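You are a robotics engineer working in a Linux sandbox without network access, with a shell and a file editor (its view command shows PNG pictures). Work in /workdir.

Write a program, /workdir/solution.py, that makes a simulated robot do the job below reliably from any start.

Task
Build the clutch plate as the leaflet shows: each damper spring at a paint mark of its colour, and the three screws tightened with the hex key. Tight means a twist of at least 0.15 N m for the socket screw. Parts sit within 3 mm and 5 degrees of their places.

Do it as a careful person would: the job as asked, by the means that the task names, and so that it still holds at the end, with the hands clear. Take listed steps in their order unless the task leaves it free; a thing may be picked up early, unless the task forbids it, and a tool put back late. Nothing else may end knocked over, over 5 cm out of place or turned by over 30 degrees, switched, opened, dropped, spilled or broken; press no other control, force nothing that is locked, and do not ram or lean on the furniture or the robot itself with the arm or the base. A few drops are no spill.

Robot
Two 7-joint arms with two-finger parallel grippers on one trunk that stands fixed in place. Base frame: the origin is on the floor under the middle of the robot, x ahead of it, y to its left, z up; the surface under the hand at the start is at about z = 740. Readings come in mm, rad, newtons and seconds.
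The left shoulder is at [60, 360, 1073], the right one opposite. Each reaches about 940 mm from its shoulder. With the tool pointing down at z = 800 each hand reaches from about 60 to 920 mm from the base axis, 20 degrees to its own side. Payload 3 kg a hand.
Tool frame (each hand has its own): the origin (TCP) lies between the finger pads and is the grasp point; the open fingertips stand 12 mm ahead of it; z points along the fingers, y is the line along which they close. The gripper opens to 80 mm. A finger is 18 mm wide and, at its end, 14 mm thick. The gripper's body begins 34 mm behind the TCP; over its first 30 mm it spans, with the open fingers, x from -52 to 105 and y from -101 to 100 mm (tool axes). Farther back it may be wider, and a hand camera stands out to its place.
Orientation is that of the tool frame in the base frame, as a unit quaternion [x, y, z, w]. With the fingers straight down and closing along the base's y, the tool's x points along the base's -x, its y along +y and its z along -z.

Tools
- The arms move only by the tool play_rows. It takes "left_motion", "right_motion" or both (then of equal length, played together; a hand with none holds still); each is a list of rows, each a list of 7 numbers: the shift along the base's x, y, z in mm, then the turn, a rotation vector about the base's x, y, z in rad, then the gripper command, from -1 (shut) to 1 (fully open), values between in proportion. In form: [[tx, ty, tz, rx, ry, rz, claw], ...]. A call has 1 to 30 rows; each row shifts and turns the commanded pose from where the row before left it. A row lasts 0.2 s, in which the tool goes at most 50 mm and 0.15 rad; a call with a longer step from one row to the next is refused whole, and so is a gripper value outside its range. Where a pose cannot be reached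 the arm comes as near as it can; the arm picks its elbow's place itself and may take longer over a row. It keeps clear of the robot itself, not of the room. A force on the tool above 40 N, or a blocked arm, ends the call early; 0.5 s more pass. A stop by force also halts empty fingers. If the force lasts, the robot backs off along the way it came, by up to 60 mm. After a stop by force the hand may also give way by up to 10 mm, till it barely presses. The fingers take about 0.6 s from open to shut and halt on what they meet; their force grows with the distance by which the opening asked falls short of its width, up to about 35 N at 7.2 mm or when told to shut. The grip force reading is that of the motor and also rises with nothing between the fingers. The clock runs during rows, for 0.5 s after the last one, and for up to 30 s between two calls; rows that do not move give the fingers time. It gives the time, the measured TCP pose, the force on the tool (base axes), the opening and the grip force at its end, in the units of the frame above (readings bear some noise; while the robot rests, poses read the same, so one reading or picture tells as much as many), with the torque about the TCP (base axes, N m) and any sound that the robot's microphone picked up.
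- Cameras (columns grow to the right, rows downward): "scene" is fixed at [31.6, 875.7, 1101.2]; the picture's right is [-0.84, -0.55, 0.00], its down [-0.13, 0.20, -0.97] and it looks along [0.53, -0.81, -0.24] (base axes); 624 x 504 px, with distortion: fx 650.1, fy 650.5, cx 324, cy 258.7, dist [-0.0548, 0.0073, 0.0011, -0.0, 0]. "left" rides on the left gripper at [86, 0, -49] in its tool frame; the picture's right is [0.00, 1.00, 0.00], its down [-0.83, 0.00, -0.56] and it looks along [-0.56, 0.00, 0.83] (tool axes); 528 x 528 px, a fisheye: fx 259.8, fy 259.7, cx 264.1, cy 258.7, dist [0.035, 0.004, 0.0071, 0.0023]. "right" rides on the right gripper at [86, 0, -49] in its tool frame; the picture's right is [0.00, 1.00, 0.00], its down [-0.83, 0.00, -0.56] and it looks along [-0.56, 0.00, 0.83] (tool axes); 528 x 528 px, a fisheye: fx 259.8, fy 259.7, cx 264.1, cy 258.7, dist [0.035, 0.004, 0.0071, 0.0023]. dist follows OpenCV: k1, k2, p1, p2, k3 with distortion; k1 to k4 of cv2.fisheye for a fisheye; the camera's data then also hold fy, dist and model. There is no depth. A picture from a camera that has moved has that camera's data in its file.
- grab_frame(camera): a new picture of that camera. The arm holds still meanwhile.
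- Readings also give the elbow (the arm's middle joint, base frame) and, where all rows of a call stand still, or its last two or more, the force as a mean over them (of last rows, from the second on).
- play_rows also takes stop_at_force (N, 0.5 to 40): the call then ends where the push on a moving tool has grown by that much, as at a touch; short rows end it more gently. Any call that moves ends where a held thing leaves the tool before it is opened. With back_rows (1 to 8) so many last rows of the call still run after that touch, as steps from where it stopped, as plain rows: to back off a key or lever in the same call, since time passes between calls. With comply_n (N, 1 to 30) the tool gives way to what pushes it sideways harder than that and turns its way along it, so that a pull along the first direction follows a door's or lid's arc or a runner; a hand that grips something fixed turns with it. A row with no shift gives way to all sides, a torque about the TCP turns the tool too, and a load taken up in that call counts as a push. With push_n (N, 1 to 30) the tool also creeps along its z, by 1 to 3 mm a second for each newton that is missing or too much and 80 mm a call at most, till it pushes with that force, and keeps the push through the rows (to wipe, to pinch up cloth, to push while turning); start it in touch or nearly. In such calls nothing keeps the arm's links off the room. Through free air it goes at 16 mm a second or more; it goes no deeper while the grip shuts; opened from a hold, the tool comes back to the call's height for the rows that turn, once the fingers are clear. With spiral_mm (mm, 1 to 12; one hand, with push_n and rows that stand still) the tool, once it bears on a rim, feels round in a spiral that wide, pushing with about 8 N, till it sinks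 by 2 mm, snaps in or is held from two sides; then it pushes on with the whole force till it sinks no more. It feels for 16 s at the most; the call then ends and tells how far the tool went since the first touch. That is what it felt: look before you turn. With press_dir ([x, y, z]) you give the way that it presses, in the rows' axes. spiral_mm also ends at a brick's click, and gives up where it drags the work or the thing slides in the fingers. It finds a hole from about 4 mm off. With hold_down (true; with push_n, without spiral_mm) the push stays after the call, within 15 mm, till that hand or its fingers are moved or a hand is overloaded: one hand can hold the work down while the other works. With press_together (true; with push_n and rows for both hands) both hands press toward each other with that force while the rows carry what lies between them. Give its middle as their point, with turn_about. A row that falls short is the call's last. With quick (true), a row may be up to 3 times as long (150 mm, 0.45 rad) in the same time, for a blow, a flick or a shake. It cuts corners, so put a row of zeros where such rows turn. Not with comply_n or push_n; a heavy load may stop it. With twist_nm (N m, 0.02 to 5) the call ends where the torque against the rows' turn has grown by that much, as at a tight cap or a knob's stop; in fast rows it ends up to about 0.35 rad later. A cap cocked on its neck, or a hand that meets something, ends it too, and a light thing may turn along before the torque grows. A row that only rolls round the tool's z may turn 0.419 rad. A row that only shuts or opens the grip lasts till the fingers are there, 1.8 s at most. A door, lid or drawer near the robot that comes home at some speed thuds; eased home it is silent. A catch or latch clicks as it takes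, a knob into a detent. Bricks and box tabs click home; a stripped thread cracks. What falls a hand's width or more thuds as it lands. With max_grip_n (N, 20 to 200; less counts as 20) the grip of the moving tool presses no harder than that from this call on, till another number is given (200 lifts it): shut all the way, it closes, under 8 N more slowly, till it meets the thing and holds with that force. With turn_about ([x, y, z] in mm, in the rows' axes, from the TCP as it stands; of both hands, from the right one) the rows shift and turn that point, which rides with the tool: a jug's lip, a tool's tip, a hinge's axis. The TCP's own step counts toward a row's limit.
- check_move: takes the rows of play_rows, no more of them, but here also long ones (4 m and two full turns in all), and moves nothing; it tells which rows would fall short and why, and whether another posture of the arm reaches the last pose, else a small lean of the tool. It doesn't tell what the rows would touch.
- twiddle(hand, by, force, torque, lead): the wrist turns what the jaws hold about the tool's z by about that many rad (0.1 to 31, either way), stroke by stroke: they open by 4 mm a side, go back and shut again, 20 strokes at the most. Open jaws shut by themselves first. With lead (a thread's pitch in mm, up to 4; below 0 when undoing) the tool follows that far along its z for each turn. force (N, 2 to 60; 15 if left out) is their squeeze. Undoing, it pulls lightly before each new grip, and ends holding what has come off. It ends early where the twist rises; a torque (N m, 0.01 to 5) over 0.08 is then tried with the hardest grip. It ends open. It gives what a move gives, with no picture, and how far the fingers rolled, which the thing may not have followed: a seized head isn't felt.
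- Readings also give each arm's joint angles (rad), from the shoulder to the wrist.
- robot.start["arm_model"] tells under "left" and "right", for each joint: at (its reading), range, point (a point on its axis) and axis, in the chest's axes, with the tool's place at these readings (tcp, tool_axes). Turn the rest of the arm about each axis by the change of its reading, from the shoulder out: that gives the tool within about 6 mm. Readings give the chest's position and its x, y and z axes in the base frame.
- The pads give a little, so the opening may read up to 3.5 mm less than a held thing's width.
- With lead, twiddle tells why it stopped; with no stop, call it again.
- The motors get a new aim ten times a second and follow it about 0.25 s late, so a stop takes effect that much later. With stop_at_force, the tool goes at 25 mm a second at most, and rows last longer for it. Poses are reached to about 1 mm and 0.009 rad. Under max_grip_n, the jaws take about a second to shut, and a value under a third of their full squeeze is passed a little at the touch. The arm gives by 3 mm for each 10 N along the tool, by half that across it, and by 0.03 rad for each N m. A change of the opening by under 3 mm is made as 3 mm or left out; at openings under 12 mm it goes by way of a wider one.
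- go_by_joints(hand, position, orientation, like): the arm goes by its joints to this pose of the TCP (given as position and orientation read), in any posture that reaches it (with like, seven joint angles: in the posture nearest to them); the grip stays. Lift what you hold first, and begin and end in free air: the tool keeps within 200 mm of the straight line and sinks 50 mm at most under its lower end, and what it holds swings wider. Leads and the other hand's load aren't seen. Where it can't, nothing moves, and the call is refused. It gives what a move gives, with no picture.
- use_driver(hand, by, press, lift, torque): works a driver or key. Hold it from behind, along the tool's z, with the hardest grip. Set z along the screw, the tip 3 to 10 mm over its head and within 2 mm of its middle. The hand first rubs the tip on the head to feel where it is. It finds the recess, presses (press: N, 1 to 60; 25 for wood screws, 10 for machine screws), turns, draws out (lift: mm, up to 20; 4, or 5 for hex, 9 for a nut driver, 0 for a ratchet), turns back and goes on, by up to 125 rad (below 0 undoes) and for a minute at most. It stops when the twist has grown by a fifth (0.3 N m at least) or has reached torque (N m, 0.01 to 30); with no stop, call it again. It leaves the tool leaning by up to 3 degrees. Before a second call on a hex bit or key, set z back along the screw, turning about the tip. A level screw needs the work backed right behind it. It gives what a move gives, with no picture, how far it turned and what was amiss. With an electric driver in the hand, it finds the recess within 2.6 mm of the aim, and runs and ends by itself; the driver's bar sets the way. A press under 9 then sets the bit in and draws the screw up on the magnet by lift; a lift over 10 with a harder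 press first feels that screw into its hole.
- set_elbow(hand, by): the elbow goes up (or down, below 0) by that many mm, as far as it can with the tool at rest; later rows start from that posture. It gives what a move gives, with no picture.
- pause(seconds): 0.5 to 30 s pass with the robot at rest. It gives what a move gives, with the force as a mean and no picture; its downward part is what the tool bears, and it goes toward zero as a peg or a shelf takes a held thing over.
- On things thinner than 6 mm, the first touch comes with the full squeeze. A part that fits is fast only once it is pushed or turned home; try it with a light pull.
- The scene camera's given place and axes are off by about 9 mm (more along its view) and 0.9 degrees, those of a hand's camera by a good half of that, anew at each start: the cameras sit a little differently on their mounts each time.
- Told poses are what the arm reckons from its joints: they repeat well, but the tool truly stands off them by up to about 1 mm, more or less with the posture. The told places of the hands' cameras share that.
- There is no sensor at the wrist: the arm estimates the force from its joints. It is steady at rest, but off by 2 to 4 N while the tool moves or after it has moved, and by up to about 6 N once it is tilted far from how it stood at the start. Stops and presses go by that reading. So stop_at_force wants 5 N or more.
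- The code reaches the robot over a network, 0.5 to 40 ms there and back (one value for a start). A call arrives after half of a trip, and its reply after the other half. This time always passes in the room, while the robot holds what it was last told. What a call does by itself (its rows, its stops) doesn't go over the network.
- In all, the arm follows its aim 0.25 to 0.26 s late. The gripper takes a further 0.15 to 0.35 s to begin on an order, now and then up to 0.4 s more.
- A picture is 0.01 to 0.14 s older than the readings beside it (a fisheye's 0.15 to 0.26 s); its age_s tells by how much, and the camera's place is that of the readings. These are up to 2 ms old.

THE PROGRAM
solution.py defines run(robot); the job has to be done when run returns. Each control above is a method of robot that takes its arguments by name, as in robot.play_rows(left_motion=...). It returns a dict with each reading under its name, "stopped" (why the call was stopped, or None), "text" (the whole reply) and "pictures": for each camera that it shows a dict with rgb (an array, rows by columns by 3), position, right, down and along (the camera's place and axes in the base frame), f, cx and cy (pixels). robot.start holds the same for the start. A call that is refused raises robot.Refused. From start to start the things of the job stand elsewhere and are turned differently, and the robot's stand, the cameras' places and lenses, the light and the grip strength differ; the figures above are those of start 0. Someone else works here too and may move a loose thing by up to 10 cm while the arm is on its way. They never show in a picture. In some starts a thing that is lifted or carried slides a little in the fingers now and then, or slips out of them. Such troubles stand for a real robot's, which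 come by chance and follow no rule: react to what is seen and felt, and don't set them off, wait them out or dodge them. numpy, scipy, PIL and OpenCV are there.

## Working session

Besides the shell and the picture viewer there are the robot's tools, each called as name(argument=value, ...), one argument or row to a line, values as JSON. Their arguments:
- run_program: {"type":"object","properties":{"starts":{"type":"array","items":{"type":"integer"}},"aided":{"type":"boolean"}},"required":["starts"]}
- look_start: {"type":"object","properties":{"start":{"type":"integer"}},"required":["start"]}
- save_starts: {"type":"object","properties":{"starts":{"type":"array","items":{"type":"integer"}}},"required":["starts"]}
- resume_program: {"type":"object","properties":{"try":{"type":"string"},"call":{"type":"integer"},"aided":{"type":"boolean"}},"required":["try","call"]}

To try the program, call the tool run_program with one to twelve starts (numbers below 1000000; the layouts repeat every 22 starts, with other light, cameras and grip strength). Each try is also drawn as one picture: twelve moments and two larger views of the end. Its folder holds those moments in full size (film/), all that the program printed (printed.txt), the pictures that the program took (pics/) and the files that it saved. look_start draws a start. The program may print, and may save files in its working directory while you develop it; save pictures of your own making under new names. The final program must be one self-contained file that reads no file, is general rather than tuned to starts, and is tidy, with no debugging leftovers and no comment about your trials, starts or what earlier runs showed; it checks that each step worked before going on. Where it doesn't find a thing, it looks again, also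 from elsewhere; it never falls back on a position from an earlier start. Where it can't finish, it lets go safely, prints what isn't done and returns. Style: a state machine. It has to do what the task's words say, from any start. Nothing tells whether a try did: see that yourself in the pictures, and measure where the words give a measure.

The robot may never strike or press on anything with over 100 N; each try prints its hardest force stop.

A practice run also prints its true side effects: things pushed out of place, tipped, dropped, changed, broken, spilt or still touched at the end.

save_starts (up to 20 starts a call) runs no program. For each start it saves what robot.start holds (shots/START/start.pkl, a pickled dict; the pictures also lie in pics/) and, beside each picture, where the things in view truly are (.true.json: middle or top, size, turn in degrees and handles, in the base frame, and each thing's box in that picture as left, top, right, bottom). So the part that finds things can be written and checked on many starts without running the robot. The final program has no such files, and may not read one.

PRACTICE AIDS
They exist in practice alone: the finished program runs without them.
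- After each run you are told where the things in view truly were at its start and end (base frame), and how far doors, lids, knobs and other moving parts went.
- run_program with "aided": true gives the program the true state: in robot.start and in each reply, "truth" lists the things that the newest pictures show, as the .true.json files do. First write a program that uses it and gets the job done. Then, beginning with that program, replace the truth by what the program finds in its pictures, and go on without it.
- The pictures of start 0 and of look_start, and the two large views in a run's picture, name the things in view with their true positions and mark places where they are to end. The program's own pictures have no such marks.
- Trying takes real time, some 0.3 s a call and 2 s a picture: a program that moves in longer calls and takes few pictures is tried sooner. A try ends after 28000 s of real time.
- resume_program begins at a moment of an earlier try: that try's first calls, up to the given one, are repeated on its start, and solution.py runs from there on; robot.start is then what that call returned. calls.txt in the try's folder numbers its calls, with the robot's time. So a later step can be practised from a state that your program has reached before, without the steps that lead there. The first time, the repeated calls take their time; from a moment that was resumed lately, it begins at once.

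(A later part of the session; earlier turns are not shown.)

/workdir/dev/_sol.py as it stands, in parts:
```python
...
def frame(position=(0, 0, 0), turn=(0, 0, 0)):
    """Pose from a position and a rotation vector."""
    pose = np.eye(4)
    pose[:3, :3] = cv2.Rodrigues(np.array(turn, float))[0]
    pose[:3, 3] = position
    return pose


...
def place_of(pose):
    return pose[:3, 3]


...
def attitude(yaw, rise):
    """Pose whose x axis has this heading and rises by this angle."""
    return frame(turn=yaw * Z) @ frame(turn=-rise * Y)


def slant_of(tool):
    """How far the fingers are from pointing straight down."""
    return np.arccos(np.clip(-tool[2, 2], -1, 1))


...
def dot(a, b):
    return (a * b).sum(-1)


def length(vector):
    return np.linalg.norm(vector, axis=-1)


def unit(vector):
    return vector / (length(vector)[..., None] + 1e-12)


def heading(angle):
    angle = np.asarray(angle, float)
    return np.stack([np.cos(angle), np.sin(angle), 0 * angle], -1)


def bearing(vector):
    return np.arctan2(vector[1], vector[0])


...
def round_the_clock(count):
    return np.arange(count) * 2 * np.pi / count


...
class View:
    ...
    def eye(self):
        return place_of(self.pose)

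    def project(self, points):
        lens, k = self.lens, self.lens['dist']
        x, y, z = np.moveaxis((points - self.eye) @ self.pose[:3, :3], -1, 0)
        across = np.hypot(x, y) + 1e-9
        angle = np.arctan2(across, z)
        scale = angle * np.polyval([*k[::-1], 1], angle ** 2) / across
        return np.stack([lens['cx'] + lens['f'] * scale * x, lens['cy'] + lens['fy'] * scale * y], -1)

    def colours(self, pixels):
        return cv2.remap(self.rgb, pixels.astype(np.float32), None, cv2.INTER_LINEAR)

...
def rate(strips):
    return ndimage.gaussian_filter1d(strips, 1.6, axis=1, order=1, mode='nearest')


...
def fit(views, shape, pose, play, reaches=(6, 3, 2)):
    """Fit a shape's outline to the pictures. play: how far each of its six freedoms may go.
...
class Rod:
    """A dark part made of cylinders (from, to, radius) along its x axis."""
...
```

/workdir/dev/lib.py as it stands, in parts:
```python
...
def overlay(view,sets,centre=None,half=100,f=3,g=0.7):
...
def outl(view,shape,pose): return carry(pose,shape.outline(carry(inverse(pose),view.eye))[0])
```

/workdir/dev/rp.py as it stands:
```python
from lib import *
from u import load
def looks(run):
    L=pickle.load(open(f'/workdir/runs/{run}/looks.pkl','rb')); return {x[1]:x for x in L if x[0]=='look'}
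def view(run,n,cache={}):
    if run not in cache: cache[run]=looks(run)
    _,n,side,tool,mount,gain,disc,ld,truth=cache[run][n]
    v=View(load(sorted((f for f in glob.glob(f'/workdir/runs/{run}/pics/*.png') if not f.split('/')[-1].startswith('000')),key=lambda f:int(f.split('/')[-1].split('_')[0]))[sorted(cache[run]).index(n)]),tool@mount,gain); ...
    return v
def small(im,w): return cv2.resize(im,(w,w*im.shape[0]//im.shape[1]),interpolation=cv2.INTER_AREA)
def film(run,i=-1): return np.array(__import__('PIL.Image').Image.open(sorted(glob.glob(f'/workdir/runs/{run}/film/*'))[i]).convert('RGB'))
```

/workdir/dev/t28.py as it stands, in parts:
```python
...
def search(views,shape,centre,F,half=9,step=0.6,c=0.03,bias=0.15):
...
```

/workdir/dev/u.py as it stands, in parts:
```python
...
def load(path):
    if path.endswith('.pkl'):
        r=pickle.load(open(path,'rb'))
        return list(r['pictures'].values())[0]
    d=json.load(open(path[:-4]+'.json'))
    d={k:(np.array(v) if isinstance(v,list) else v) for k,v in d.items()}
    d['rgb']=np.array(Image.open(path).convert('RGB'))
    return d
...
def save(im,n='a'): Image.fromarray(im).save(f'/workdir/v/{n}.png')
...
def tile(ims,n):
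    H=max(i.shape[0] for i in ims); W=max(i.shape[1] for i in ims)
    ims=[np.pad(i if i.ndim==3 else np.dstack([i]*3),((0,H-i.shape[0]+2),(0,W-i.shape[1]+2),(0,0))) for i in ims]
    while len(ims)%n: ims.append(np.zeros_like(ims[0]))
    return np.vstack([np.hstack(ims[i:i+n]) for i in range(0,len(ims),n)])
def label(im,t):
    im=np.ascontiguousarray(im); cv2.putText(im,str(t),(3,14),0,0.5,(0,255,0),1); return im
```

run_program(
  starts=[23,25,26,27,28,29,30,33,36,39,40,41],
  aided=true,
)

```text
start 23: the program ran to its end; ended at 46 s after 36 calls; force stops 0; side effects: none; picture: runs/015_start23/film.png
truly, at the start (base frame, mm): splined hub middle [515.0, 295.0, 768.0], turned 149.0 degrees; damper cover middle [507.0, -338.0, 759.0], turned -90.0 degrees; friction washer middle [373.0, -270.0, 761.0], turned -90.0 degrees; friction washer middle [373.0, -420.0, 761.0], turned -90.0 degrees; blue preload ring middle [373.0, -345.0, 761.0], turned -90.0 degrees; red damper spring middle [364.0, 219.0, 762.0], turned -13.0 degrees; yellow damper spring middle [313.0, 293.0, 762.0], turned 134.0 degrees; red damper spring middle [383.0, 187.0, 762.0], turned -90.0 degrees; yellow damper spring middle [321.0, 187.0, 762.0], turned -90.0 degrees; red damper spring middle [500.0, 150.0, 762.0], turned -157.0 degrees; yellow damper spring middle [321.0, 119.0, 762.0], turned -90.0 degrees; socket screw middle [305.0, -260.0, 763.0], turned -90.0 degrees; socket screw middle [252.0, -313.0, 746.0], turned -57.0 degrees; socket screw middle [305.0, -356.0, 763.0], turned -90.0 degrees; clutch plate leaflet middle [745.0, -94.0, 873.0], turned -86.0 degrees; lined clutch disc middle [447.0, -80.0, 788.0], turned -90.0 degrees
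truly, at the end (base frame, mm): splined hub middle [515.0, 295.0, 768.0], turned 149.0 degrees; damper cover middle [507.0, -338.0, 759.0], turned -90.0 degrees; friction washer middle [373.0, -270.0, 761.0], turned -90.0 degrees; friction washer middle [373.0, -420.0, 761.0], turned -90.0 degrees; blue preload ring middle [373.0, -345.0, 761.0], turned -90.0 degrees; red damper spring middle [364.0, 219.0, 762.0], turned -13.0 degrees; yellow damper spring middle [313.0, 293.0, 762.0], turned 134.0 degrees; red damper spring middle [383.0, 187.0, 762.0], turned -90.0 degrees; yellow damper spring middle [321.0, 187.0, 762.0], turned -90.0 degrees; red damper spring middle [500.0, 150.0, 762.0], turned -157.0 degrees; yellow damper spring middle [321.0, 119.0, 762.0], turned -90.0 degrees; socket screw middle [305.0, -260.0, 763.0], turned -90.0 degrees; socket screw middle [252.0, -313.0, 746.0], turned -57.0 degrees; socket screw middle [305.0, -356.0, 763.0], turned -90.0 degrees; clutch job board middle [435.0, -80.0, 761.0], turned -90.0 degrees; lined clutch disc middle [447.0, -80.0, 788.0], turned -90.0 degrees
t=46 real=105 []

start 25: the program ran to its end; ended at 56 s after 54 calls; force stops 0; side effects: none; picture: runs/015_start25/film.png
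truly, at the start (base frame, mm): splined hub middle [604.0, 408.0, 768.0], turned -142.0 degrees; damper cover middle [557.0, -188.0, 759.0], turned -90.0 degrees; friction washer middle [423.0, -120.0, 761.0], turned -90.0 degrees; friction washer middle [423.0, -270.0, 761.0], turned -90.0 degrees; blue preload ring middle [423.0, -195.0, 761.0], turned -90.0 degrees; red damper spring middle [412.0, 440.0, 762.0], turned -12.0 degrees; yellow damper spring middle [311.0, 511.0, 750.0], turned 34.0 degrees; red damper spring middle [433.0, 337.0, 762.0], turned -90.0 degrees; yellow damper spring middle [371.0, 337.0, 762.0], turned -90.0 degrees; red damper spring middle [433.0, 269.0, 762.0], turned -90.0 degrees; yellow damper spring middle [371.0, 269.0, 762.0], turned -90.0 degrees; socket screw middle [355.0, -110.0, 763.0], turned -90.0 degrees; socket screw middle [311.0, -134.0, 750.0], turned 176.0 degrees; socket screw middle [317.0, -195.0, 747.0], turned -84.0 degrees; lined clutch disc middle [497.0, 70.0, 788.0], turned -90.0 degrees; long hex key middle [353.0, -280.0, 810.0], turned -90.0 degrees
truly, at the end (base frame, mm): splined hub middle [604.0, 408.0, 768.0], turned -142.0 degrees; damper cover middle [557.0, -188.0, 759.0], turned -90.0 degrees; friction washer middle [423.0, -120.0, 761.0], turned -90.0 degrees; friction washer middle [423.0, -270.0, 761.0], turned -90.0 degrees; blue preload ring middle [423.0, -195.0, 761.0], turned -90.0 degrees; red damper spring middle [412.0, 440.0, 762.0], turned -12.0 degrees; yellow damper spring middle [311.0, 511.0, 750.0], turned 34.0 degrees; red damper spring middle [433.0, 337.0, 762.0], turned -90.0 degrees; yellow damper spring middle [371.0, 337.0, 762.0], turned -90.0 degrees; red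 damper spring middle [433.0, 269.0, 762.0], turned -90.0 degrees; yellow damper spring middle [371.0, 269.0, 762.0], turned -90.0 degrees; socket screw middle [355.0, -110.0, 763.0], turned -90.0 degrees; socket screw middle [311.0, -134.0, 750.0], turned 176.0 degrees; socket screw middle [317.0, -195.0, 747.0], turned -84.0 degrees; clutch job board middle [485.0, 70.0, 761.0], turned -90.0 degrees; lined clutch disc middle [497.0, 70.0, 788.0], turned -90.0 degrees
t=56 real=117 []

start 26: the program ran to its end; ended at 54 s after 49 calls; force stops 0; side effects: none; picture: runs/015_start26/film.png
truly, at the start (base frame, mm): splined hub middle [561.0, 420.0, 768.0], turned 177.0 degrees; damper cover middle [557.0, -188.0, 759.0], turned -90.0 degrees; friction washer middle [423.0, -120.0, 761.0], turned -90.0 degrees; friction washer middle [423.0, -270.0, 761.0], turned -90.0 degrees; blue preload ring middle [423.0, -195.0, 761.0], turned -90.0 degrees; red damper spring middle [476.0, 429.0, 762.0], turned -85.0 degrees; yellow damper spring middle [387.0, 453.0, 762.0], turned -62.0 degrees; red damper spring middle [433.0, 337.0, 762.0], turned -90.0 degrees; yellow damper spring middle [399.0, 391.0, 762.0], turned -48.0 degrees; red damper spring middle [525.0, 247.0, 762.0], turned -44.0 degrees; yellow damper spring middle [371.0, 269.0, 762.0], turned -90.0 degrees; socket screw middle [355.0, -110.0, 763.0], turned -90.0 degrees; socket screw middle [372.0, -149.0, 758.0], turned 21.0 degrees; socket screw middle [336.0, -210.0, 758.0], turned 145.0 degrees; lined clutch disc middle [497.0, 70.0, 788.0], turned -90.0 degrees; clutch job board middle [485.0, 70.0, 761.0], turned -90.0 degrees
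truly, at the end (base frame, mm): splined hub middle [561.0, 420.0, 768.0], turned 177.0 degrees; damper cover middle [557.0, -188.0, 759.0], turned -90.0 degrees; friction washer middle [423.0, -120.0, 761.0], turned -90.0 degrees; friction washer middle [423.0, -270.0, 761.0], turned -90.0 degrees; blue preload ring middle [423.0, -195.0, 761.0], turned -90.0 degrees; red damper spring middle [476.0, 429.0, 762.0], turned -85.0 degrees; yellow damper spring middle [387.0, 453.0, 762.0], turned -62.0 degrees; red damper spring middle [433.0, 337.0, 762.0], turned -90.0 degrees; yellow damper spring middle [399.0, 391.0, 762.0], turned -48.0 degrees; red damper spring middle [525.0, 247.0, 762.0], turned -44.0 degrees; yellow damper spring middle [371.0, 269.0, 762.0], turned -90.0 degrees; socket screw middle [355.0, -110.0, 763.0], turned -90.0 degrees; socket screw middle [372.0, -149.0, 758.0], turned 21.0 degrees; socket screw middle [336.0, -210.0, 758.0], turned 145.0 degrees; clutch job board middle [485.0, 70.0, 761.0], turned -90.0 degrees; lined clutch disc middle [497.0, 70.0, 788.0], turned -90.0 degrees
t=54 real=130 []

start 27: the program ran to its end; ended at 54 s after 51 calls; force stops 0; side effects: none; picture: runs/015_start27/film.png
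truly, at the start (base frame, mm): splined hub middle [607.0, 332.0, 768.0], turned -90.0 degrees; damper cover middle [663.0, -269.0, 759.0], turned 47.0 degrees; friction washer middle [473.0, -120.0, 761.0], turned -90.0 degrees; friction washer middle [473.0, -270.0, 761.0], turned -90.0 degrees; blue preload ring middle [473.0, -195.0, 761.0], turned -90.0 degrees; red damper spring middle [541.0, 445.0, 762.0], turned -149.0 degrees; yellow damper spring middle [463.0, 514.0, 750.0], turned -10.0 degrees; red damper spring middle [483.0, 337.0, 762.0], turned -90.0 degrees; yellow damper spring middle [439.0, 369.0, 762.0], turned 8.0 degrees; red damper spring middle [483.0, 269.0, 762.0], turned -90.0 degrees; yellow damper spring middle [421.0, 269.0, 762.0], turned -90.0 degrees; socket screw middle [365.0, -47.0, 749.0], turned -180.0 degrees; socket screw middle [361.0, -137.0, 746.0], turned 157.0 degrees; socket screw middle [424.0, -210.0, 758.0], turned -9.0 degrees; clutch plate leaflet middle [839.0, 100.0, 873.0], turned -94.0 degrees; lined clutch disc middle [547.0, 70.0, 788.0], turned -90.0 degrees
truly, at the end (base frame, mm): splined hub middle [607.0, 332.0, 768.0], turned -90.0 degrees; damper cover middle [663.0, -269.0, 759.0], turned 47.0 degrees; friction washer middle [473.0, -120.0, 761.0], turned -90.0 degrees; friction washer middle [473.0, -270.0, 761.0], turned -90.0 degrees; blue preload ring middle [473.0, -195.0, 761.0], turned -90.0 degrees; red damper spring middle [541.0, 445.0, 762.0], turned -149.0 degrees; yellow damper spring middle [463.0, 514.0, 750.0], turned -10.0 degrees; red damper spring middle [483.0, 337.0, 762.0], turned -90.0 degrees; yellow damper spring middle [439.0, 369.0, 762.0], turned 8.0 degrees;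 red damper spring middle [483.0, 269.0, 762.0], turned -90.0 degrees; yellow damper spring middle [421.0, 269.0, 762.0], turned -90.0 degrees; socket screw middle [365.0, -47.0, 749.0], turned -180.0 degrees; socket screw middle [361.0, -137.0, 746.0], turned 157.0 degrees; socket screw middle [424.0, -210.0, 758.0], turned -9.0 degrees; long hex key middle [403.0, -280.0, 810.0], turned -90.0 degrees; clutch job board middle [535.0, 70.0, 761.0], turned -90.0 degrees
t=54 real=119 []

start 28: the program ran to its end; ended at 40 s after 37 calls; force stops 0; side effects: none; picture: runs/015_start28/film.png
truly, at the start (base frame, mm): splined hub middle [757.0, 182.0, 768.0], turned -90.0 degrees; damper cover middle [783.0, -423.0, 759.0], turned 99.0 degrees; friction washer middle [623.0, -270.0, 761.0], turned -90.0 degrees; friction washer middle [623.0, -420.0, 761.0], turned -90.0 degrees; blue preload ring middle [623.0, -345.0, 761.0], turned -90.0 degrees; red damper spring middle [708.0, 404.0, 750.0], turned -1.0 degrees; yellow damper spring middle [590.0, 294.0, 762.0], turned -129.0 degrees; red damper spring middle [633.0, 187.0, 762.0], turned -90.0 degrees; yellow damper spring middle [571.0, 187.0, 762.0], turned -90.0 degrees; red damper spring middle [633.0, 119.0, 762.0], turned -90.0 degrees; yellow damper spring middle [571.0, 119.0, 762.0], turned -90.0 degrees; socket screw middle [526.0, -259.0, 758.0], turned -15.0 degrees; socket screw middle [555.0, -308.0, 763.0], turned -90.0 degrees; socket screw middle [555.0, -356.0, 763.0], turned -90.0 degrees; long hex key middle [553.0, -430.0, 810.0], turned -90.0 degrees; lined clutch disc middle [697.0, -80.0, 788.0], turned -90.0 degrees
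truly, at the end (base frame, mm): splined hub middle [757.0, 182.0, 768.0], turned -90.0 degrees; damper cover middle [783.0, -423.0, 759.0], turned 99.0 degrees; friction washer middle [623.0, -270.0, 761.0], turned -90.0 degrees; friction washer middle [623.0, -420.0, 761.0], turned -90.0 degrees; blue preload ring middle [623.0, -345.0, 761.0], turned -90.0 degrees; red damper spring middle [708.0, 404.0, 750.0], turned -1.0 degrees; yellow damper spring middle [590.0, 294.0, 762.0], turned -129.0 degrees; red damper spring middle [633.0, 187.0, 762.0], turned -90.0 degrees; yellow damper spring middle [571.0, 187.0, 762.0], turned -90.0 degrees; red damper spring middle [633.0, 119.0, 762.0], turned -90.0 degrees; yellow damper spring middle [571.0, 119.0, 762.0], turned -90.0 degrees; socket screw middle [526.0, -259.0, 758.0], turned -15.0 degrees; socket screw middle [555.0, -308.0, 763.0], turned -90.0 degrees; socket screw middle [555.0, -356.0, 763.0], turned -90.0 degrees; clutch job board middle [685.0, -80.0, 761.0], turned -90.0 degrees; long hex key middle [553.0, -430.0, 810.0], turned -90.0 degrees
t=40 real=131 []

start 29: the program ran to its end; ended at 56 s after 51 calls; force stops 0; side effects: none; picture: runs/015_start29/film.png
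truly, at the start (base frame, mm): splined hub middle [609.0, 405.0, 768.0], turned -93.0 degrees; damper cover middle [610.0, -269.0, 759.0], turned 94.0 degrees; friction washer middle [423.0, -120.0, 761.0], turned -90.0 degrees; friction washer middle [423.0, -270.0, 761.0], turned -90.0 degrees; blue preload ring middle [423.0, -195.0, 761.0], turned -90.0 degrees; red damper spring middle [460.0, 437.0, 762.0], turned -126.0 degrees; yellow damper spring middle [339.0, 389.0, 762.0], turned -31.0 degrees; red damper spring middle [500.0, 288.0, 762.0], turned -54.0 degrees; yellow damper spring middle [326.0, 316.0, 762.0], turned 159.0 degrees; red damper spring middle [433.0, 269.0, 762.0], turned -90.0 degrees; yellow damper spring middle [371.0, 269.0, 762.0], turned -90.0 degrees; socket screw middle [318.0, -88.0, 750.0], turned 166.0 degrees; socket screw middle [355.0, -158.0, 763.0], turned -90.0 degrees; socket screw middle [300.0, -251.0, 746.0], turned 59.0 degrees; lined clutch disc middle [497.0, 70.0, 788.0], turned -90.0 degrees; clutch job board middle [485.0, 70.0, 761.0], turned -90.0 degrees
truly, at the end (base frame, mm): splined hub middle [609.0, 405.0, 768.0], turned -93.0 degrees; damper cover middle [610.0, -269.0, 759.0], turned 94.0 degrees; friction washer middle [423.0, -120.0, 761.0], turned -90.0 degrees; friction washer middle [423.0, -270.0, 761.0], turned -90.0 degrees; blue preload ring middle [423.0, -195.0, 761.0], turned -90.0 degrees; red damper spring middle [460.0, 437.0, 762.0], turned -126.0 degrees; yellow damper spring middle [339.0, 389.0, 762.0], turned -31.0 degrees; red damper spring middle [500.0, 288.0, 762.0], turned -54.0 degrees; yellow damper spring middle [326.0, 316.0, 762.0], turned 159.0 degrees; red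 damper spring middle [433.0, 269.0, 762.0], turned -90.0 degrees; yellow damper spring middle [371.0, 269.0, 762.0], turned -90.0 degrees; socket screw middle [318.0, -88.0, 750.0], turned 166.0 degrees; socket screw middle [355.0, -158.0, 763.0], turned -90.0 degrees; socket screw middle [300.0, -251.0, 746.0], turned 59.0 degrees; clutch job board middle [485.0, 70.0, 761.0], turned -90.0 degrees; lined clutch disc middle [497.0, 70.0, 788.0], turned -90.0 degrees
t=56 real=134 []

start 30: the program ran to its end; ended at 37 s after 37 calls; force stops 0; side effects: none; picture: runs/015_start30/film.png
truly, at the start (base frame, mm): splined hub middle [557.0, 282.0, 768.0], turned -90.0 degrees; damper cover middle [582.0, -335.0, 759.0], turned 75.0 degrees; friction washer middle [423.0, -170.0, 761.0], turned -90.0 degrees; friction washer middle [423.0, -320.0, 761.0], turned -90.0 degrees; blue preload ring middle [423.0, -245.0, 761.0], turned -90.0 degrees; red damper spring middle [502.0, 412.0, 762.0], turned -171.0 degrees; yellow damper spring middle [372.0, 400.0, 762.0], turned -121.0 degrees; red damper spring middle [401.0, 337.0, 762.0], turned 29.0 degrees; yellow damper spring middle [333.0, 335.0, 762.0], turned -105.0 degrees; red damper spring middle [431.0, 248.0, 762.0], turned 96.0 degrees; yellow damper spring middle [328.0, 266.0, 762.0], turned -98.0 degrees; socket screw middle [320.0, -79.0, 750.0], turned -117.0 degrees; socket screw middle [355.0, -208.0, 763.0], turned -90.0 degrees; socket screw middle [355.0, -256.0, 763.0], turned -90.0 degrees; lined clutch disc middle [497.0, 20.0, 788.0], turned -90.0 degrees; long hex key middle [353.0, -330.0, 810.0], turned -90.0 degrees
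truly, at the end (base frame, mm): splined hub middle [557.0, 282.0, 768.0], turned -90.0 degrees; damper cover middle [582.0, -335.0, 759.0], turned 75.0 degrees; friction washer middle [423.0, -170.0, 761.0], turned -90.0 degrees; friction washer middle [423.0, -320.0, 761.0], turned -90.0 degrees; blue preload ring middle [423.0, -245.0, 761.0], turned -90.0 degrees; red damper spring middle [502.0, 412.0, 762.0], turned -171.0 degrees; yellow damper spring middle [372.0, 400.0, 762.0], turned -121.0 degrees; red damper spring middle [401.0, 337.0, 762.0], turned 29.0 degrees; yellow damper spring middle [333.0, 335.0, 762.0], turned -105.0 degrees; red damper spring middle [431.0, 248.0, 762.0], turned 96.0 degrees; yellow damper spring middle [328.0, 266.0, 762.0], turned -98.0 degrees; socket screw middle [320.0, -79.0, 750.0], turned -117.0 degrees; socket screw middle [355.0, -208.0, 763.0], turned -90.0 degrees; socket screw middle [355.0, -256.0, 763.0], turned -90.0 degrees; clutch job board middle [485.0, 20.0, 761.0], turned -90.0 degrees; long hex key middle [353.0, -330.0, 810.0], turned -90.0 degrees
t=36 real=90 []

start 33: the program ran to its end; ended at 57 s after 54 calls; force stops 0; side effects: none; picture: runs/015_start33/film.png
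truly, at the start (base frame, mm): splined hub middle [703.0, 352.0, 768.0], turned -150.0 degrees; damper cover middle [688.0, -323.0, 759.0], turned 2.0 degrees; friction washer middle [523.0, -170.0, 761.0], turned -90.0 degrees; friction washer middle [523.0, -320.0, 761.0], turned -90.0 degrees; blue preload ring middle [523.0, -245.0, 761.0], turned -90.0 degrees; red damper spring middle [533.0, 355.0, 762.0], turned -90.0 degrees; yellow damper spring middle [468.0, 397.0, 762.0], turned -91.0 degrees; red damper spring middle [533.0, 287.0, 762.0], turned -90.0 degrees; yellow damper spring middle [454.0, 312.0, 762.0], turned 159.0 degrees; red damper spring middle [533.0, 219.0, 762.0], turned -90.0 degrees; yellow damper spring middle [471.0, 219.0, 762.0], turned -90.0 degrees; socket screw middle [417.0, -187.0, 746.0], turned -41.0 degrees; socket screw middle [467.0, -221.0, 758.0], turned 111.0 degrees; socket screw middle [455.0, -256.0, 763.0], turned -90.0 degrees; long hex key middle [453.0, -330.0, 810.0], turned -90.0 degrees; lined clutch disc middle [597.0, 20.0, 788.0], turned -90.0 degrees
truly, at the end (base frame, mm): splined hub middle [703.0, 352.0, 768.0], turned -150.0 degrees; damper cover middle [688.0, -323.0, 759.0], turned 2.0 degrees; friction washer middle [523.0, -170.0, 761.0], turned -90.0 degrees; friction washer middle [523.0, -320.0, 761.0], turned -90.0 degrees; blue preload ring middle [523.0, -245.0, 761.0], turned -90.0 degrees; red damper spring middle [533.0, 355.0, 762.0], turned -90.0 degrees; yellow damper spring middle [468.0, 397.0, 762.0], turned -91.0 degrees; red damper spring middle [533.0, 287.0, 762.0], turned -90.0 degrees; yellow damper spring middle [454.0, 312.0, 762.0], turned 159.0 degrees; red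 damper spring middle [533.0, 219.0, 762.0], turned -90.0 degrees; yellow damper spring middle [471.0, 219.0, 762.0], turned -90.0 degrees; socket screw middle [417.0, -187.0, 746.0], turned -41.0 degrees; socket screw middle [467.0, -221.0, 758.0], turned 111.0 degrees; socket screw middle [455.0, -256.0, 763.0], turned -90.0 degrees; long hex key middle [453.0, -330.0, 810.0], turned -90.0 degrees; clutch job board middle [585.0, 20.0, 761.0], turned -90.0 degrees
t=57 real=120 []

start 36: the program ran to its end; ended at 42 s after 39 calls; force stops 0; side effects: none; picture: runs/015_start36/film.png
truly, at the start (base frame, mm): splined hub middle [607.0, 232.0, 768.0], turned -90.0 degrees; damper cover middle [621.0, -354.0, 759.0], turned -167.0 degrees; friction washer middle [473.0, -220.0, 761.0], turned -90.0 degrees; friction washer middle [473.0, -370.0, 761.0], turned -90.0 degrees; blue preload ring middle [473.0, -295.0, 761.0], turned -90.0 degrees; red damper spring middle [466.0, 354.0, 762.0], turned 154.0 degrees; yellow damper spring middle [412.0, 366.0, 762.0], turned 22.0 degrees; red damper spring middle [444.0, 264.0, 762.0], turned 173.0 degrees; yellow damper spring middle [385.0, 215.0, 762.0], turned 172.0 degrees; red damper spring middle [483.0, 169.0, 762.0], turned -90.0 degrees; yellow damper spring middle [421.0, 169.0, 762.0], turned -90.0 degrees; socket screw middle [405.0, -210.0, 763.0], turned -90.0 degrees; socket screw middle [405.0, -258.0, 763.0], turned -90.0 degrees; socket screw middle [368.0, -321.0, 750.0], turned -162.0 degrees; long hex key middle [403.0, -380.0, 810.0], turned -90.0 degrees; lined clutch disc middle [547.0, -30.0, 788.0], turned -90.0 degrees
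truly, at the end (base frame, mm): splined hub middle [607.0, 232.0, 768.0], turned -90.0 degrees; damper cover middle [621.0, -354.0, 759.0], turned -167.0 degrees; friction washer middle [473.0, -220.0, 761.0], turned -90.0 degrees; friction washer middle [473.0, -370.0, 761.0], turned -90.0 degrees; blue preload ring middle [473.0, -295.0, 761.0], turned -90.0 degrees; red damper spring middle [466.0, 354.0, 762.0], turned 154.0 degrees; yellow damper spring middle [412.0, 366.0, 762.0], turned 22.0 degrees; red damper spring middle [444.0, 264.0, 762.0], turned 173.0 degrees; yellow damper spring middle [385.0, 215.0, 762.0], turned 172.0 degrees; red damper spring middle [483.0, 169.0, 762.0], turned -90.0 degrees; yellow damper spring middle [421.0, 169.0, 762.0], turned -90.0 degrees; socket screw middle [405.0, -210.0, 763.0], turned -90.0 degrees; socket screw middle [405.0, -258.0, 763.0], turned -90.0 degrees; socket screw middle [368.0, -321.0, 750.0], turned -162.0 degrees; clutch job board middle [535.0, -30.0, 761.0], turned -90.0 degrees; lined clutch disc middle [547.0, -30.0, 788.0], turned -90.0 degrees
t=42 real=102 []

start 39: the program ran to its end; ended at 41 s after 39 calls; force stops 0; side effects: none; picture: runs/015_start39/film.png
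truly, at the start (base frame, mm): splined hub middle [631.0, 396.0, 768.0], turned -154.0 degrees; damper cover middle [616.0, -212.0, 759.0], turned -88.0 degrees; friction washer middle [473.0, -120.0, 761.0], turned -90.0 degrees; friction washer middle [473.0, -270.0, 761.0], turned -90.0 degrees; blue preload ring middle [473.0, -195.0, 761.0], turned -90.0 degrees; red damper spring middle [494.0, 437.0, 762.0], turned 158.0 degrees; yellow damper spring middle [421.0, 405.0, 762.0], turned -90.0 degrees; red damper spring middle [483.0, 337.0, 762.0], turned -90.0 degrees; yellow damper spring middle [421.0, 337.0, 762.0], turned -90.0 degrees; red damper spring middle [601.0, 246.0, 762.0], turned 134.0 degrees; yellow damper spring middle [421.0, 269.0, 762.0], turned -90.0 degrees; socket screw middle [364.0, -122.0, 746.0], turned -127.0 degrees; socket screw middle [405.0, -158.0, 763.0], turned -90.0 degrees; socket screw middle [405.0, -206.0, 763.0], turned -90.0 degrees; long hex key middle [403.0, -280.0, 810.0], turned -90.0 degrees; lined clutch disc middle [547.0, 70.0, 788.0], turned -90.0 degrees
truly, at the end (base frame, mm): splined hub middle [631.0, 396.0, 768.0], turned -154.0 degrees; damper cover middle [616.0, -212.0, 759.0], turned -88.0 degrees; friction washer middle [473.0, -120.0, 761.0], turned -90.0 degrees; friction washer middle [473.0, -270.0, 761.0], turned -90.0 degrees; blue preload ring middle [473.0, -195.0, 761.0], turned -90.0 degrees; red damper spring middle [494.0, 437.0, 762.0], turned 158.0 degrees; yellow damper spring middle [421.0, 405.0, 762.0], turned -90.0 degrees; red damper spring middle [483.0, 337.0, 762.0], turned -90.0 degrees; yellow damper spring middle [421.0, 337.0, 762.0], turned -90.0 degrees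; red damper spring middle [601.0, 246.0, 762.0], turned 134.0 degrees; yellow damper spring middle [421.0, 269.0, 762.0], turned -90.0 degrees; socket screw middle [364.0, -122.0, 746.0], turned -127.0 degrees; socket screw middle [405.0, -158.0, 763.0], turned -90.0 degrees; socket screw middle [405.0, -206.0, 763.0], turned -90.0 degrees; clutch job board middle [535.0, 70.0, 761.0], turned -90.0 degrees; long hex key middle [403.0, -280.0, 810.0], turned -90.0 degrees
t=41 real=97 []

start 40: the program ran to its end; ended at 44 s after 38 calls; force stops 0; side effects: none; picture: runs/015_start40/film.png
truly, at the start (base frame, mm): splined hub middle [708.0, 329.0, 768.0], turned -173.0 degrees; damper cover middle [678.0, -333.0, 759.0], turned -132.0 degrees; friction washer middle [523.0, -170.0, 761.0], turned -90.0 degrees; friction washer middle [523.0, -320.0, 761.0], turned -90.0 degrees; blue preload ring middle [523.0, -245.0, 761.0], turned -90.0 degrees; red damper spring middle [538.0, 419.0, 762.0], turned 37.0 degrees; yellow damper spring middle [459.0, 469.0, 750.0], turned -179.0 degrees; red damper spring middle [542.0, 311.0, 762.0], turned 4.0 degrees; yellow damper spring middle [426.0, 308.0, 762.0], turned 170.0 degrees; red damper spring middle [533.0, 219.0, 762.0], turned -90.0 degrees; yellow damper spring middle [471.0, 219.0, 762.0], turned -90.0 degrees; socket screw middle [429.0, -151.0, 758.0], turned -7.0 degrees; socket screw middle [455.0, -208.0, 763.0], turned -90.0 degrees; socket screw middle [455.0, -256.0, 763.0], turned -90.0 degrees; long hex key middle [453.0, -330.0, 810.0], turned -90.0 degrees; lined clutch disc middle [597.0, 20.0, 788.0], turned -90.0 degrees
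truly, at the end (base frame, mm): splined hub middle [708.0, 329.0, 768.0], turned -173.0 degrees; damper cover middle [678.0, -333.0, 759.0], turned -132.0 degrees; friction washer middle [523.0, -170.0, 761.0], turned -90.0 degrees; friction washer middle [523.0, -320.0, 761.0], turned -90.0 degrees; blue preload ring middle [523.0, -245.0, 761.0], turned -90.0 degrees; red damper spring middle [538.0, 419.0, 762.0], turned 37.0 degrees; yellow damper spring middle [459.0, 469.0, 750.0], turned -179.0 degrees; red damper spring middle [542.0, 311.0, 762.0], turned 4.0 degrees; yellow damper spring middle [426.0, 308.0, 762.0], turned 170.0 degrees; red damper spring middle [533.0, 219.0, 762.0], turned -90.0 degrees; yellow damper spring middle [471.0, 219.0, 762.0], turned -90.0 degrees; socket screw middle [429.0, -151.0, 758.0], turned -7.0 degrees; socket screw middle [455.0, -208.0, 763.0], turned -90.0 degrees; socket screw middle [455.0, -256.0, 763.0], turned -90.0 degrees; clutch job board middle [585.0, 20.0, 761.0], turned -90.0 degrees; lined clutch disc middle [597.0, 20.0, 788.0], turned -90.0 degrees
t=44 real=93 []

start 41: the program ran to its end; ended at 38 s after 35 calls; force stops 0; side effects: none; picture: runs/015_start41/film.png
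truly, at the start (base frame, mm): splined hub middle [643.0, 363.0, 768.0], turned 130.0 degrees; damper cover middle [622.0, -327.0, 759.0], turned -172.0 degrees; friction washer middle [473.0, -170.0, 761.0], turned -90.0 degrees; friction washer middle [473.0, -320.0, 761.0], turned -90.0 degrees; blue preload ring middle [473.0, -245.0, 761.0], turned -90.0 degrees; red damper spring middle [469.0, 433.0, 757.0], turned 86.0 degrees; yellow damper spring middle [377.0, 435.0, 750.0], turned 27.0 degrees; red damper spring middle [493.0, 321.0, 762.0], turned -172.0 degrees; yellow damper spring middle [378.0, 324.0, 762.0], turned 95.0 degrees; red damper spring middle [483.0, 219.0, 762.0], turned -90.0 degrees; yellow damper spring middle [385.0, 261.0, 762.0], turned 89.0 degrees; socket screw middle [405.0, -160.0, 763.0], turned -90.0 degrees; socket screw middle [367.0, -207.0, 750.0], turned 161.0 degrees; socket screw middle [405.0, -256.0, 763.0], turned -90.0 degrees; lined clutch disc middle [547.0, 20.0, 788.0], turned -90.0 degrees; long hex key middle [403.0, -330.0, 810.0], turned -90.0 degrees
truly, at the end (base frame, mm): splined hub middle [643.0, 363.0, 768.0], turned 130.0 degrees; damper cover middle [622.0, -327.0, 759.0], turned -172.0 degrees; friction washer middle [473.0, -170.0, 761.0], turned -90.0 degrees; friction washer middle [473.0, -320.0, 761.0], turned -90.0 degrees; blue preload ring middle [473.0, -245.0, 761.0], turned -90.0 degrees; red damper spring middle [469.0, 433.0, 757.0], turned 86.0 degrees; yellow damper spring middle [377.0, 435.0, 750.0], turned 27.0 degrees; red damper spring middle [493.0, 321.0, 762.0], turned -172.0 degrees; yellow damper spring middle [378.0, 324.0, 762.0], turned 95.0 degrees; red damper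 spring middle [483.0, 219.0, 762.0], turned -90.0 degrees; yellow damper spring middle [385.0, 261.0, 762.0], turned 89.0 degrees; socket screw middle [405.0, -160.0, 763.0], turned -90.0 degrees; socket screw middle [367.0, -207.0, 750.0], turned 161.0 degrees; socket screw middle [405.0, -256.0, 763.0], turned -90.0 degrees; clutch job board middle [535.0, 20.0, 761.0], turned -90.0 degrees; lined clutch disc middle [547.0, 20.0, 788.0], turned -90.0 degrees
t=38 real=93 []
```

```bash
cd /workdir/dev; cat > sc2.py <<'E'
from rp import *
import re
C=[]
for d in sorted(glob.glob('/workdir/runs/015_*')):
    run=d.split('/')[-1]; cur=None; last=None
    for l in open(d+'/log.txt'):
        if 'SCREW' in l:
            m=re.search(r'SCREW (\[.*\]) (\S+)',l); cur=dict(run=run,centre=np.array(eval(m.group(1))),tilt=float(m.group(2)),views=[],ns=[],survey=last); C.append(cur)
        elif ' look ' in l:
            n=int(l.split()[0])
            if cur: cur['ns'].append(n); cur['views'].append(view(run,n))
            else: last=view(run,n)
for i,c in enumerate(C):
    s=[unit(v.eye-c['centre']) for v in c['views']]
    print(i,c['run'][9:],(c['centre']-place_of(c['views'][0].disc)).round(),c['tilt'],[int(length(v.eye-c['centre'])) for v in c['views']],np.degrees(np.arccos(s[1]@s[2])).round(),[int(np.degrees(slant_of(v.tool))) for v in c['views']])
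pickle.dump(C,open('cases2.pkl','wb'))
E
python3 sc2.py
```

```text
0 23 [-194. -233.  -32.] 75.0 [142, 131, 131] 73.0 [22, 22, 22]
1 23 [-141. -180.  -15.] 0.0 [143, 132, 131] 80.0 [0, 0, 0]
2 25 [-185. -205.  -28.] 180.0 [142, 132, 132] 64.0 [0, 0, 0]
3 25 [-179. -266.  -31.] 90.0 [143, 132, 131] 80.0 [0, 0, 0]
4 25 [-141. -181.  -15.] 0.0 [142, 131, 131] 75.0 [0, 0, 0]
5 26 [-125. -219.  -20.] 89.0 [142, 131, 132] 81.0 [0, 0, 0]
6 26 [-161. -280.  -20.] 89.0 [142, 131, 131] 75.0 [0, 0, 0]
7 26 [-142. -180.  -15.] 0.0 [143, 131, 131] 75.0 [0, 0, 0]
8 27 [-182. -117.  -29.] 43.0 [142, 131, 131] 64.0 [0, 0, 0]
9 27 [-186. -207.  -32.] 89.0 [143, 131, 131] 80.0 [0, 0, 0]
10 27 [-123. -280.  -20.] 89.0 [143, 131, 131] 81.0 [0, 0, 0]
11 28 [-171. -179.  -20.] 89.0 [142, 132, 131] 75.0 [0, 0, 0]
12 28 [-142. -228.  -15.] 0.0 [142, 131, 131] 75.0 [0, 0, 0]
13 29 [-179. -158.  -28.] 125.0 [142, 132, 132] 75.0 [0, 0, 0]
14 29 [-197. -321.  -32.] 75.0 [142, 197, 197] 61.0 [11, 0, 0]
15 29 [-142. -228.  -15.] 0.0 [143, 132, 131] 80.0 [0, 0, 0]
16 30 [-177.  -98.  -28.] 121.0 [142, 132, 132] 64.0 [0, 0, 0]
17 30 [-142. -227.  -15.] 0.0 [142, 131, 132] 75.0 [0, 0, 0]
18 33 [-179. -208.  -32.] 74.0 [143, 132, 131] 80.0 [0, 0, 0]
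19 33 [-129. -242.  -20.] 89.0 [142, 131, 131] 80.0 [0, 0, 0]
20 33 [-141. -277.  -15.] 0.0 [142, 131, 131] 64.0 [0, 0, 0]
21 36 [-179. -291.  -28.] 125.0 [142, 131, 197] 73.0 [0, 0, 0]
22 36 [-142. -180.  -15.] 0.0 [142, 132, 131] 75.0 [0, 0, 0]
23 39 [-183. -193.  -32.] 85.0 [142, 131, 131] 76.0 [0, 0, 0]
24 39 [-142. -229.  -15.] 0.0 [142, 131, 131] 80.0 [0, 0, 0]
25 40 [-169. -171.  -20.] 89.0 [142, 131, 131] 76.0 [0, 0, 0]
26 40 [-143. -228.  -15.] 0.0 [142, 131, 131] 80.0 [0, 0, 0]
27 41 [-180. -228.  -28.] 123.0 [142, 131, 131] 73.0 [0, 0, 0]
28 41 [-142. -181.  -15.] 0.0 [142, 131, 131] 75.0 [0, 0, 0]
```

```bash
cd /workdir/dev; cat > t30.py <<'E'
from rp import *
from numpy.lib.stride_tricks import sliding_window_view
C=pickle.load(open('cases2.pkl','rb'))
def sphere(n): return [attitude(2.39996*i, np.arcsin(1-2*i/(n-1))) for i in range(n)]
TURNS=sphere(200)
class Sc(Screw):
    def __init__(s,k=0.7,dims=((-9.7,2,3.8),(2,9.8,6.4)),socket=3.2): Rod.__init__(s,*dims); s.tint=np.float32((1,0,-k)); s.socket=socket
    def outline(s,eye):
        p,n=super().outline(eye)
        if s.socket and eye[0]>0.5*length(eye):
            A=s.AROUND[::2]; q=10*X+s.socket*A; sight=unit(eye-q); m=np.cross(np.cross(X,A),sight); m=unit(m*np.sign(dot(m,A))[:,None])
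            p,n=np.vstack([p,q]),np.vstack([n,m])
        return p,n
    def sharpness(s,strips): return 0.6*rate(strips@s.tint)/(strips.mean((1,2))[:,None]+10)
def search(views,shape,centre,turns=TURNS,step=0.7,c=0.03,bias=0.15):
    ticks=np.arange(-8,8.1,1.0); places=np.stack(np.meshgrid(ticks,ticks,np.arange(-10,10.1,1)),-1).reshape(-1,3)
    pre=[]; W=int(15/step); R=int(13/step)
    for v in views:
        s=unit(v.eye-centre); a=unit(np.cross(s,X+0.1*Y)); axes=np.c_[a,np.cross(s,a)]
        t=np.arange(-W-R,W+R+1)*step
        col=v.colours(v.project(centre+t[:,None,None]*axes[:,0]+t[None,:,None]*axes[:,1]))
        g=np.dstack([ndimage.gaussian_filter(col@shape.tint,1.0,order=o) for o in ((1,0),(0,1))])/step/(ndimage.gaussian_filter(col.mean(2),3)+10)[...,None]
        resp=[]
        for w in heading(round_the_clock(16)):
            r=g@w[:2]; o=g@[-w[1],w[0]]
            resp.append(r/(np.hypot(r,1.5*o)+c)-bias)
        D=length(v.eye-centre)
        cells=((places@axes)*(D/(D-places@s))[:,None]/step).round().astype(int)+W
        pre.append((v,axes,sliding_window_view(np.float32(resp),(2*W+1,2*W+1),(1,2)),np.clip(cells,0,2*W)))
    best=[]
    for T in turns:
        sc=0; n=0
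        for v,axes,win,cells in pre:
            p,m=shape.outline((v.eye-centre)@T[:3,:3]); B=T[:3,:3].T@axes
            ij=(p@B/step).round().astype(int)+R; k=(bearing((m@B).T)*8/np.pi).round().astype(int)%16
            sc=sc+win[k,ij[:,0],ij[:,1]].sum(0)[cells[:,0],cells[:,1]]; n+=len(p)
        j=sc.argmax(); best.append((sc[j]/n+bias,sc[j]/len(views),frame(centre+places[j])@T))
    return max(best,key=lambda b:b[1])
tilt=lambda p: 90-np.degrees(np.arcsin(p[2,0]*.99999))
if __name__=='__main__':
    rng=np.random.default_rng(0)
    for arg in sys.argv[1:]:
        sh=eval(f'Sc({arg})'); out=[]; t0=time.time(); E=[]
        for i,c in enumerate(C):
            if c['tilt']==0: continue
            q,s,p0=search(c['views'],sh,c['centre']+rng.uniform(-3,3,3))
            p,f=fit(c['views'],sh,p0,(2,2,2,0,15,15),(3,2,2)); c['pose']=p
            E.append([tilt(p0)-c['tilt'],tilt(p)-c['tilt'],*(place_of(p)-c['centre'])])
            out.append(f"{i}:{q:.2f}/{f:.2f}/{length(place_of(p)-c['centre']):.1f}/{E[-1][0]:.0f}/{E[-1][1]:.0f}")
        print(arg,round(time.time()-t0),np.mean(E,0),np.std(E,0),'\n   ',' '.join(out))
    pickle.dump(C,open('cases2.pkl','wb'))
E
python3 t30.py 0.5 0.6 0.8 0.7
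```

```text
0.5 14 [-5.51 -6.28 -0.23  0.15  0.27] [26.73 26.84  1.23  0.76  2.31] 
    0:0.51/0.31/1.6/-18/-16 2:0.67/0.62/0.8/-0/-1 3:0.50/0.32/1.7/-28/-24 5:0.71/0.65/0.9/-9/-1 6:0.62/0.33/2.2/48/50 8:0.68/0.45/0.3/-1/-0 9:0.55/0.26/5.5/-29/-29 10:0.55/0.16/3.4/-35/-34 11:0.73/0.55/1.3/-6/-3 13:0.66/0.60/1.1/13/2 14:0.61/0.69/0.5/2/-3 16:0.58/0.51/0.9/0/3 18:0.54/0.37/2.9/13/8 19:0.50/0.34/7.8/-77/-82 21:0.59/0.50/1.3/9/6 23:0.59/0.30/1.1/-18/-23 25:0.76/0.60/0.2/4/0 27:0.57/0.42/2.8/32/32
0.6 13 [-2.52 -2.32  0.35 -0.05  0.39] [18.16 16.46  1.18  0.53  1.72] 
    0:0.55/0.38/1.4/-18/-14 2:0.67/0.61/0.7/-0/-3 3:0.53/0.54/0.8/-15/-0 5:0.71/0.61/0.8/-9/-3 6:0.60/0.38/4.9/44/45 8:0.64/0.33/0.5/-13/-11 9:0.54/0.28/6.0/-29/-25 10:0.56/0.19/3.4/-35/-31 11:0.73/0.54/1.1/-6/-3 13:0.66/0.63/1.2/13/1 14:0.62/0.71/0.5/2/-3 16:0.61/0.46/0.7/0/1 18:0.59/0.52/0.5/1/-1 19:0.50/0.30/2.1/-23/-25 21:0.59/0.52/1.3/9/7 23:0.60/0.37/1.4/14/12 25:0.74/0.65/0.4/4/-2 27:0.61/0.56/1.2/15/15
0.8 17 [ 1.84  1.91 -0.18  0.34  0.49] [17.12 15.94  0.64  0.44  1.3 ] 
    0:0.55/0.57/0.9/-12/-5 2:0.72/0.52/0.8/-0/-2 3:0.55/0.39/0.7/-15/-3 5:0.70/0.54/0.8/-9/-5 6:0.59/0.25/3.7/48/48 8:0.61/0.27/0.9/-13/-10 9:0.56/0.28/0.3/21/26 10:0.59/0.16/3.5/-35/-32 11:0.69/0.49/1.5/-6/-6 13:0.64/0.53/1.4/13/3 14:0.61/0.69/0.5/2/-4 16:0.65/0.33/1.3/0/3 18:0.61/0.52/1.0/1/-3 19:0.56/0.32/2.8/19/18 21:0.59/0.38/1.3/9/7 23:0.62/0.49/0.8/6/-2 25:0.74/0.58/1.0/4/1 27:0.63/0.38/0.8/-0/1
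0.7 18 [-9.13 -8.33 -0.27  0.08  0.39] [21.26 20.45  1.01  0.51  2.37] 
    0:0.52/0.37/0.5/-18/-11 2:0.69/0.64/0.6/-0/-3 3:0.54/0.38/1.1/-15/-8 5:0.71/0.61/1.2/-9/1 6:0.58/0.38/1.1/-13/-4 8:0.62/0.36/1.3/-13/-9 9:0.52/0.26/5.5/-29/-32 10:0.58/0.16/3.3/-35/-32 11:0.70/0.54/1.1/-6/-4 13:0.66/0.54/1.3/13/2 14:0.62/0.71/0.5/2/-3 16:0.62/0.48/1.1/0/4 18:0.59/0.53/0.5/1/-1 19:0.49/0.29/8.5/-77/-78 21:0.59/0.45/1.4/9/8 23:0.62/0.35/0.7/6/4 25:0.76/0.58/0.7/4/0 27:0.64/0.51/1.3/15/16
```

```bash
cd /workdir/dev; cat > t31.py <<'E'
from t30 import *
sh=Sc(); ims=[]
for i in map(int,sys.argv[1:]):
    c=C[i]
    for v in c['views'][:3]:
        ims.append(label(overlay(v,[outl(v,sh,c['pose'])[::2]],c['centre'],25,4,0.65),f"{i} t{c['tilt']}"))
save(tile(ims,6))
E
python3 t31.py 0 3 6 8 9 10 19 21 23 27
```

```text
(no output)
```

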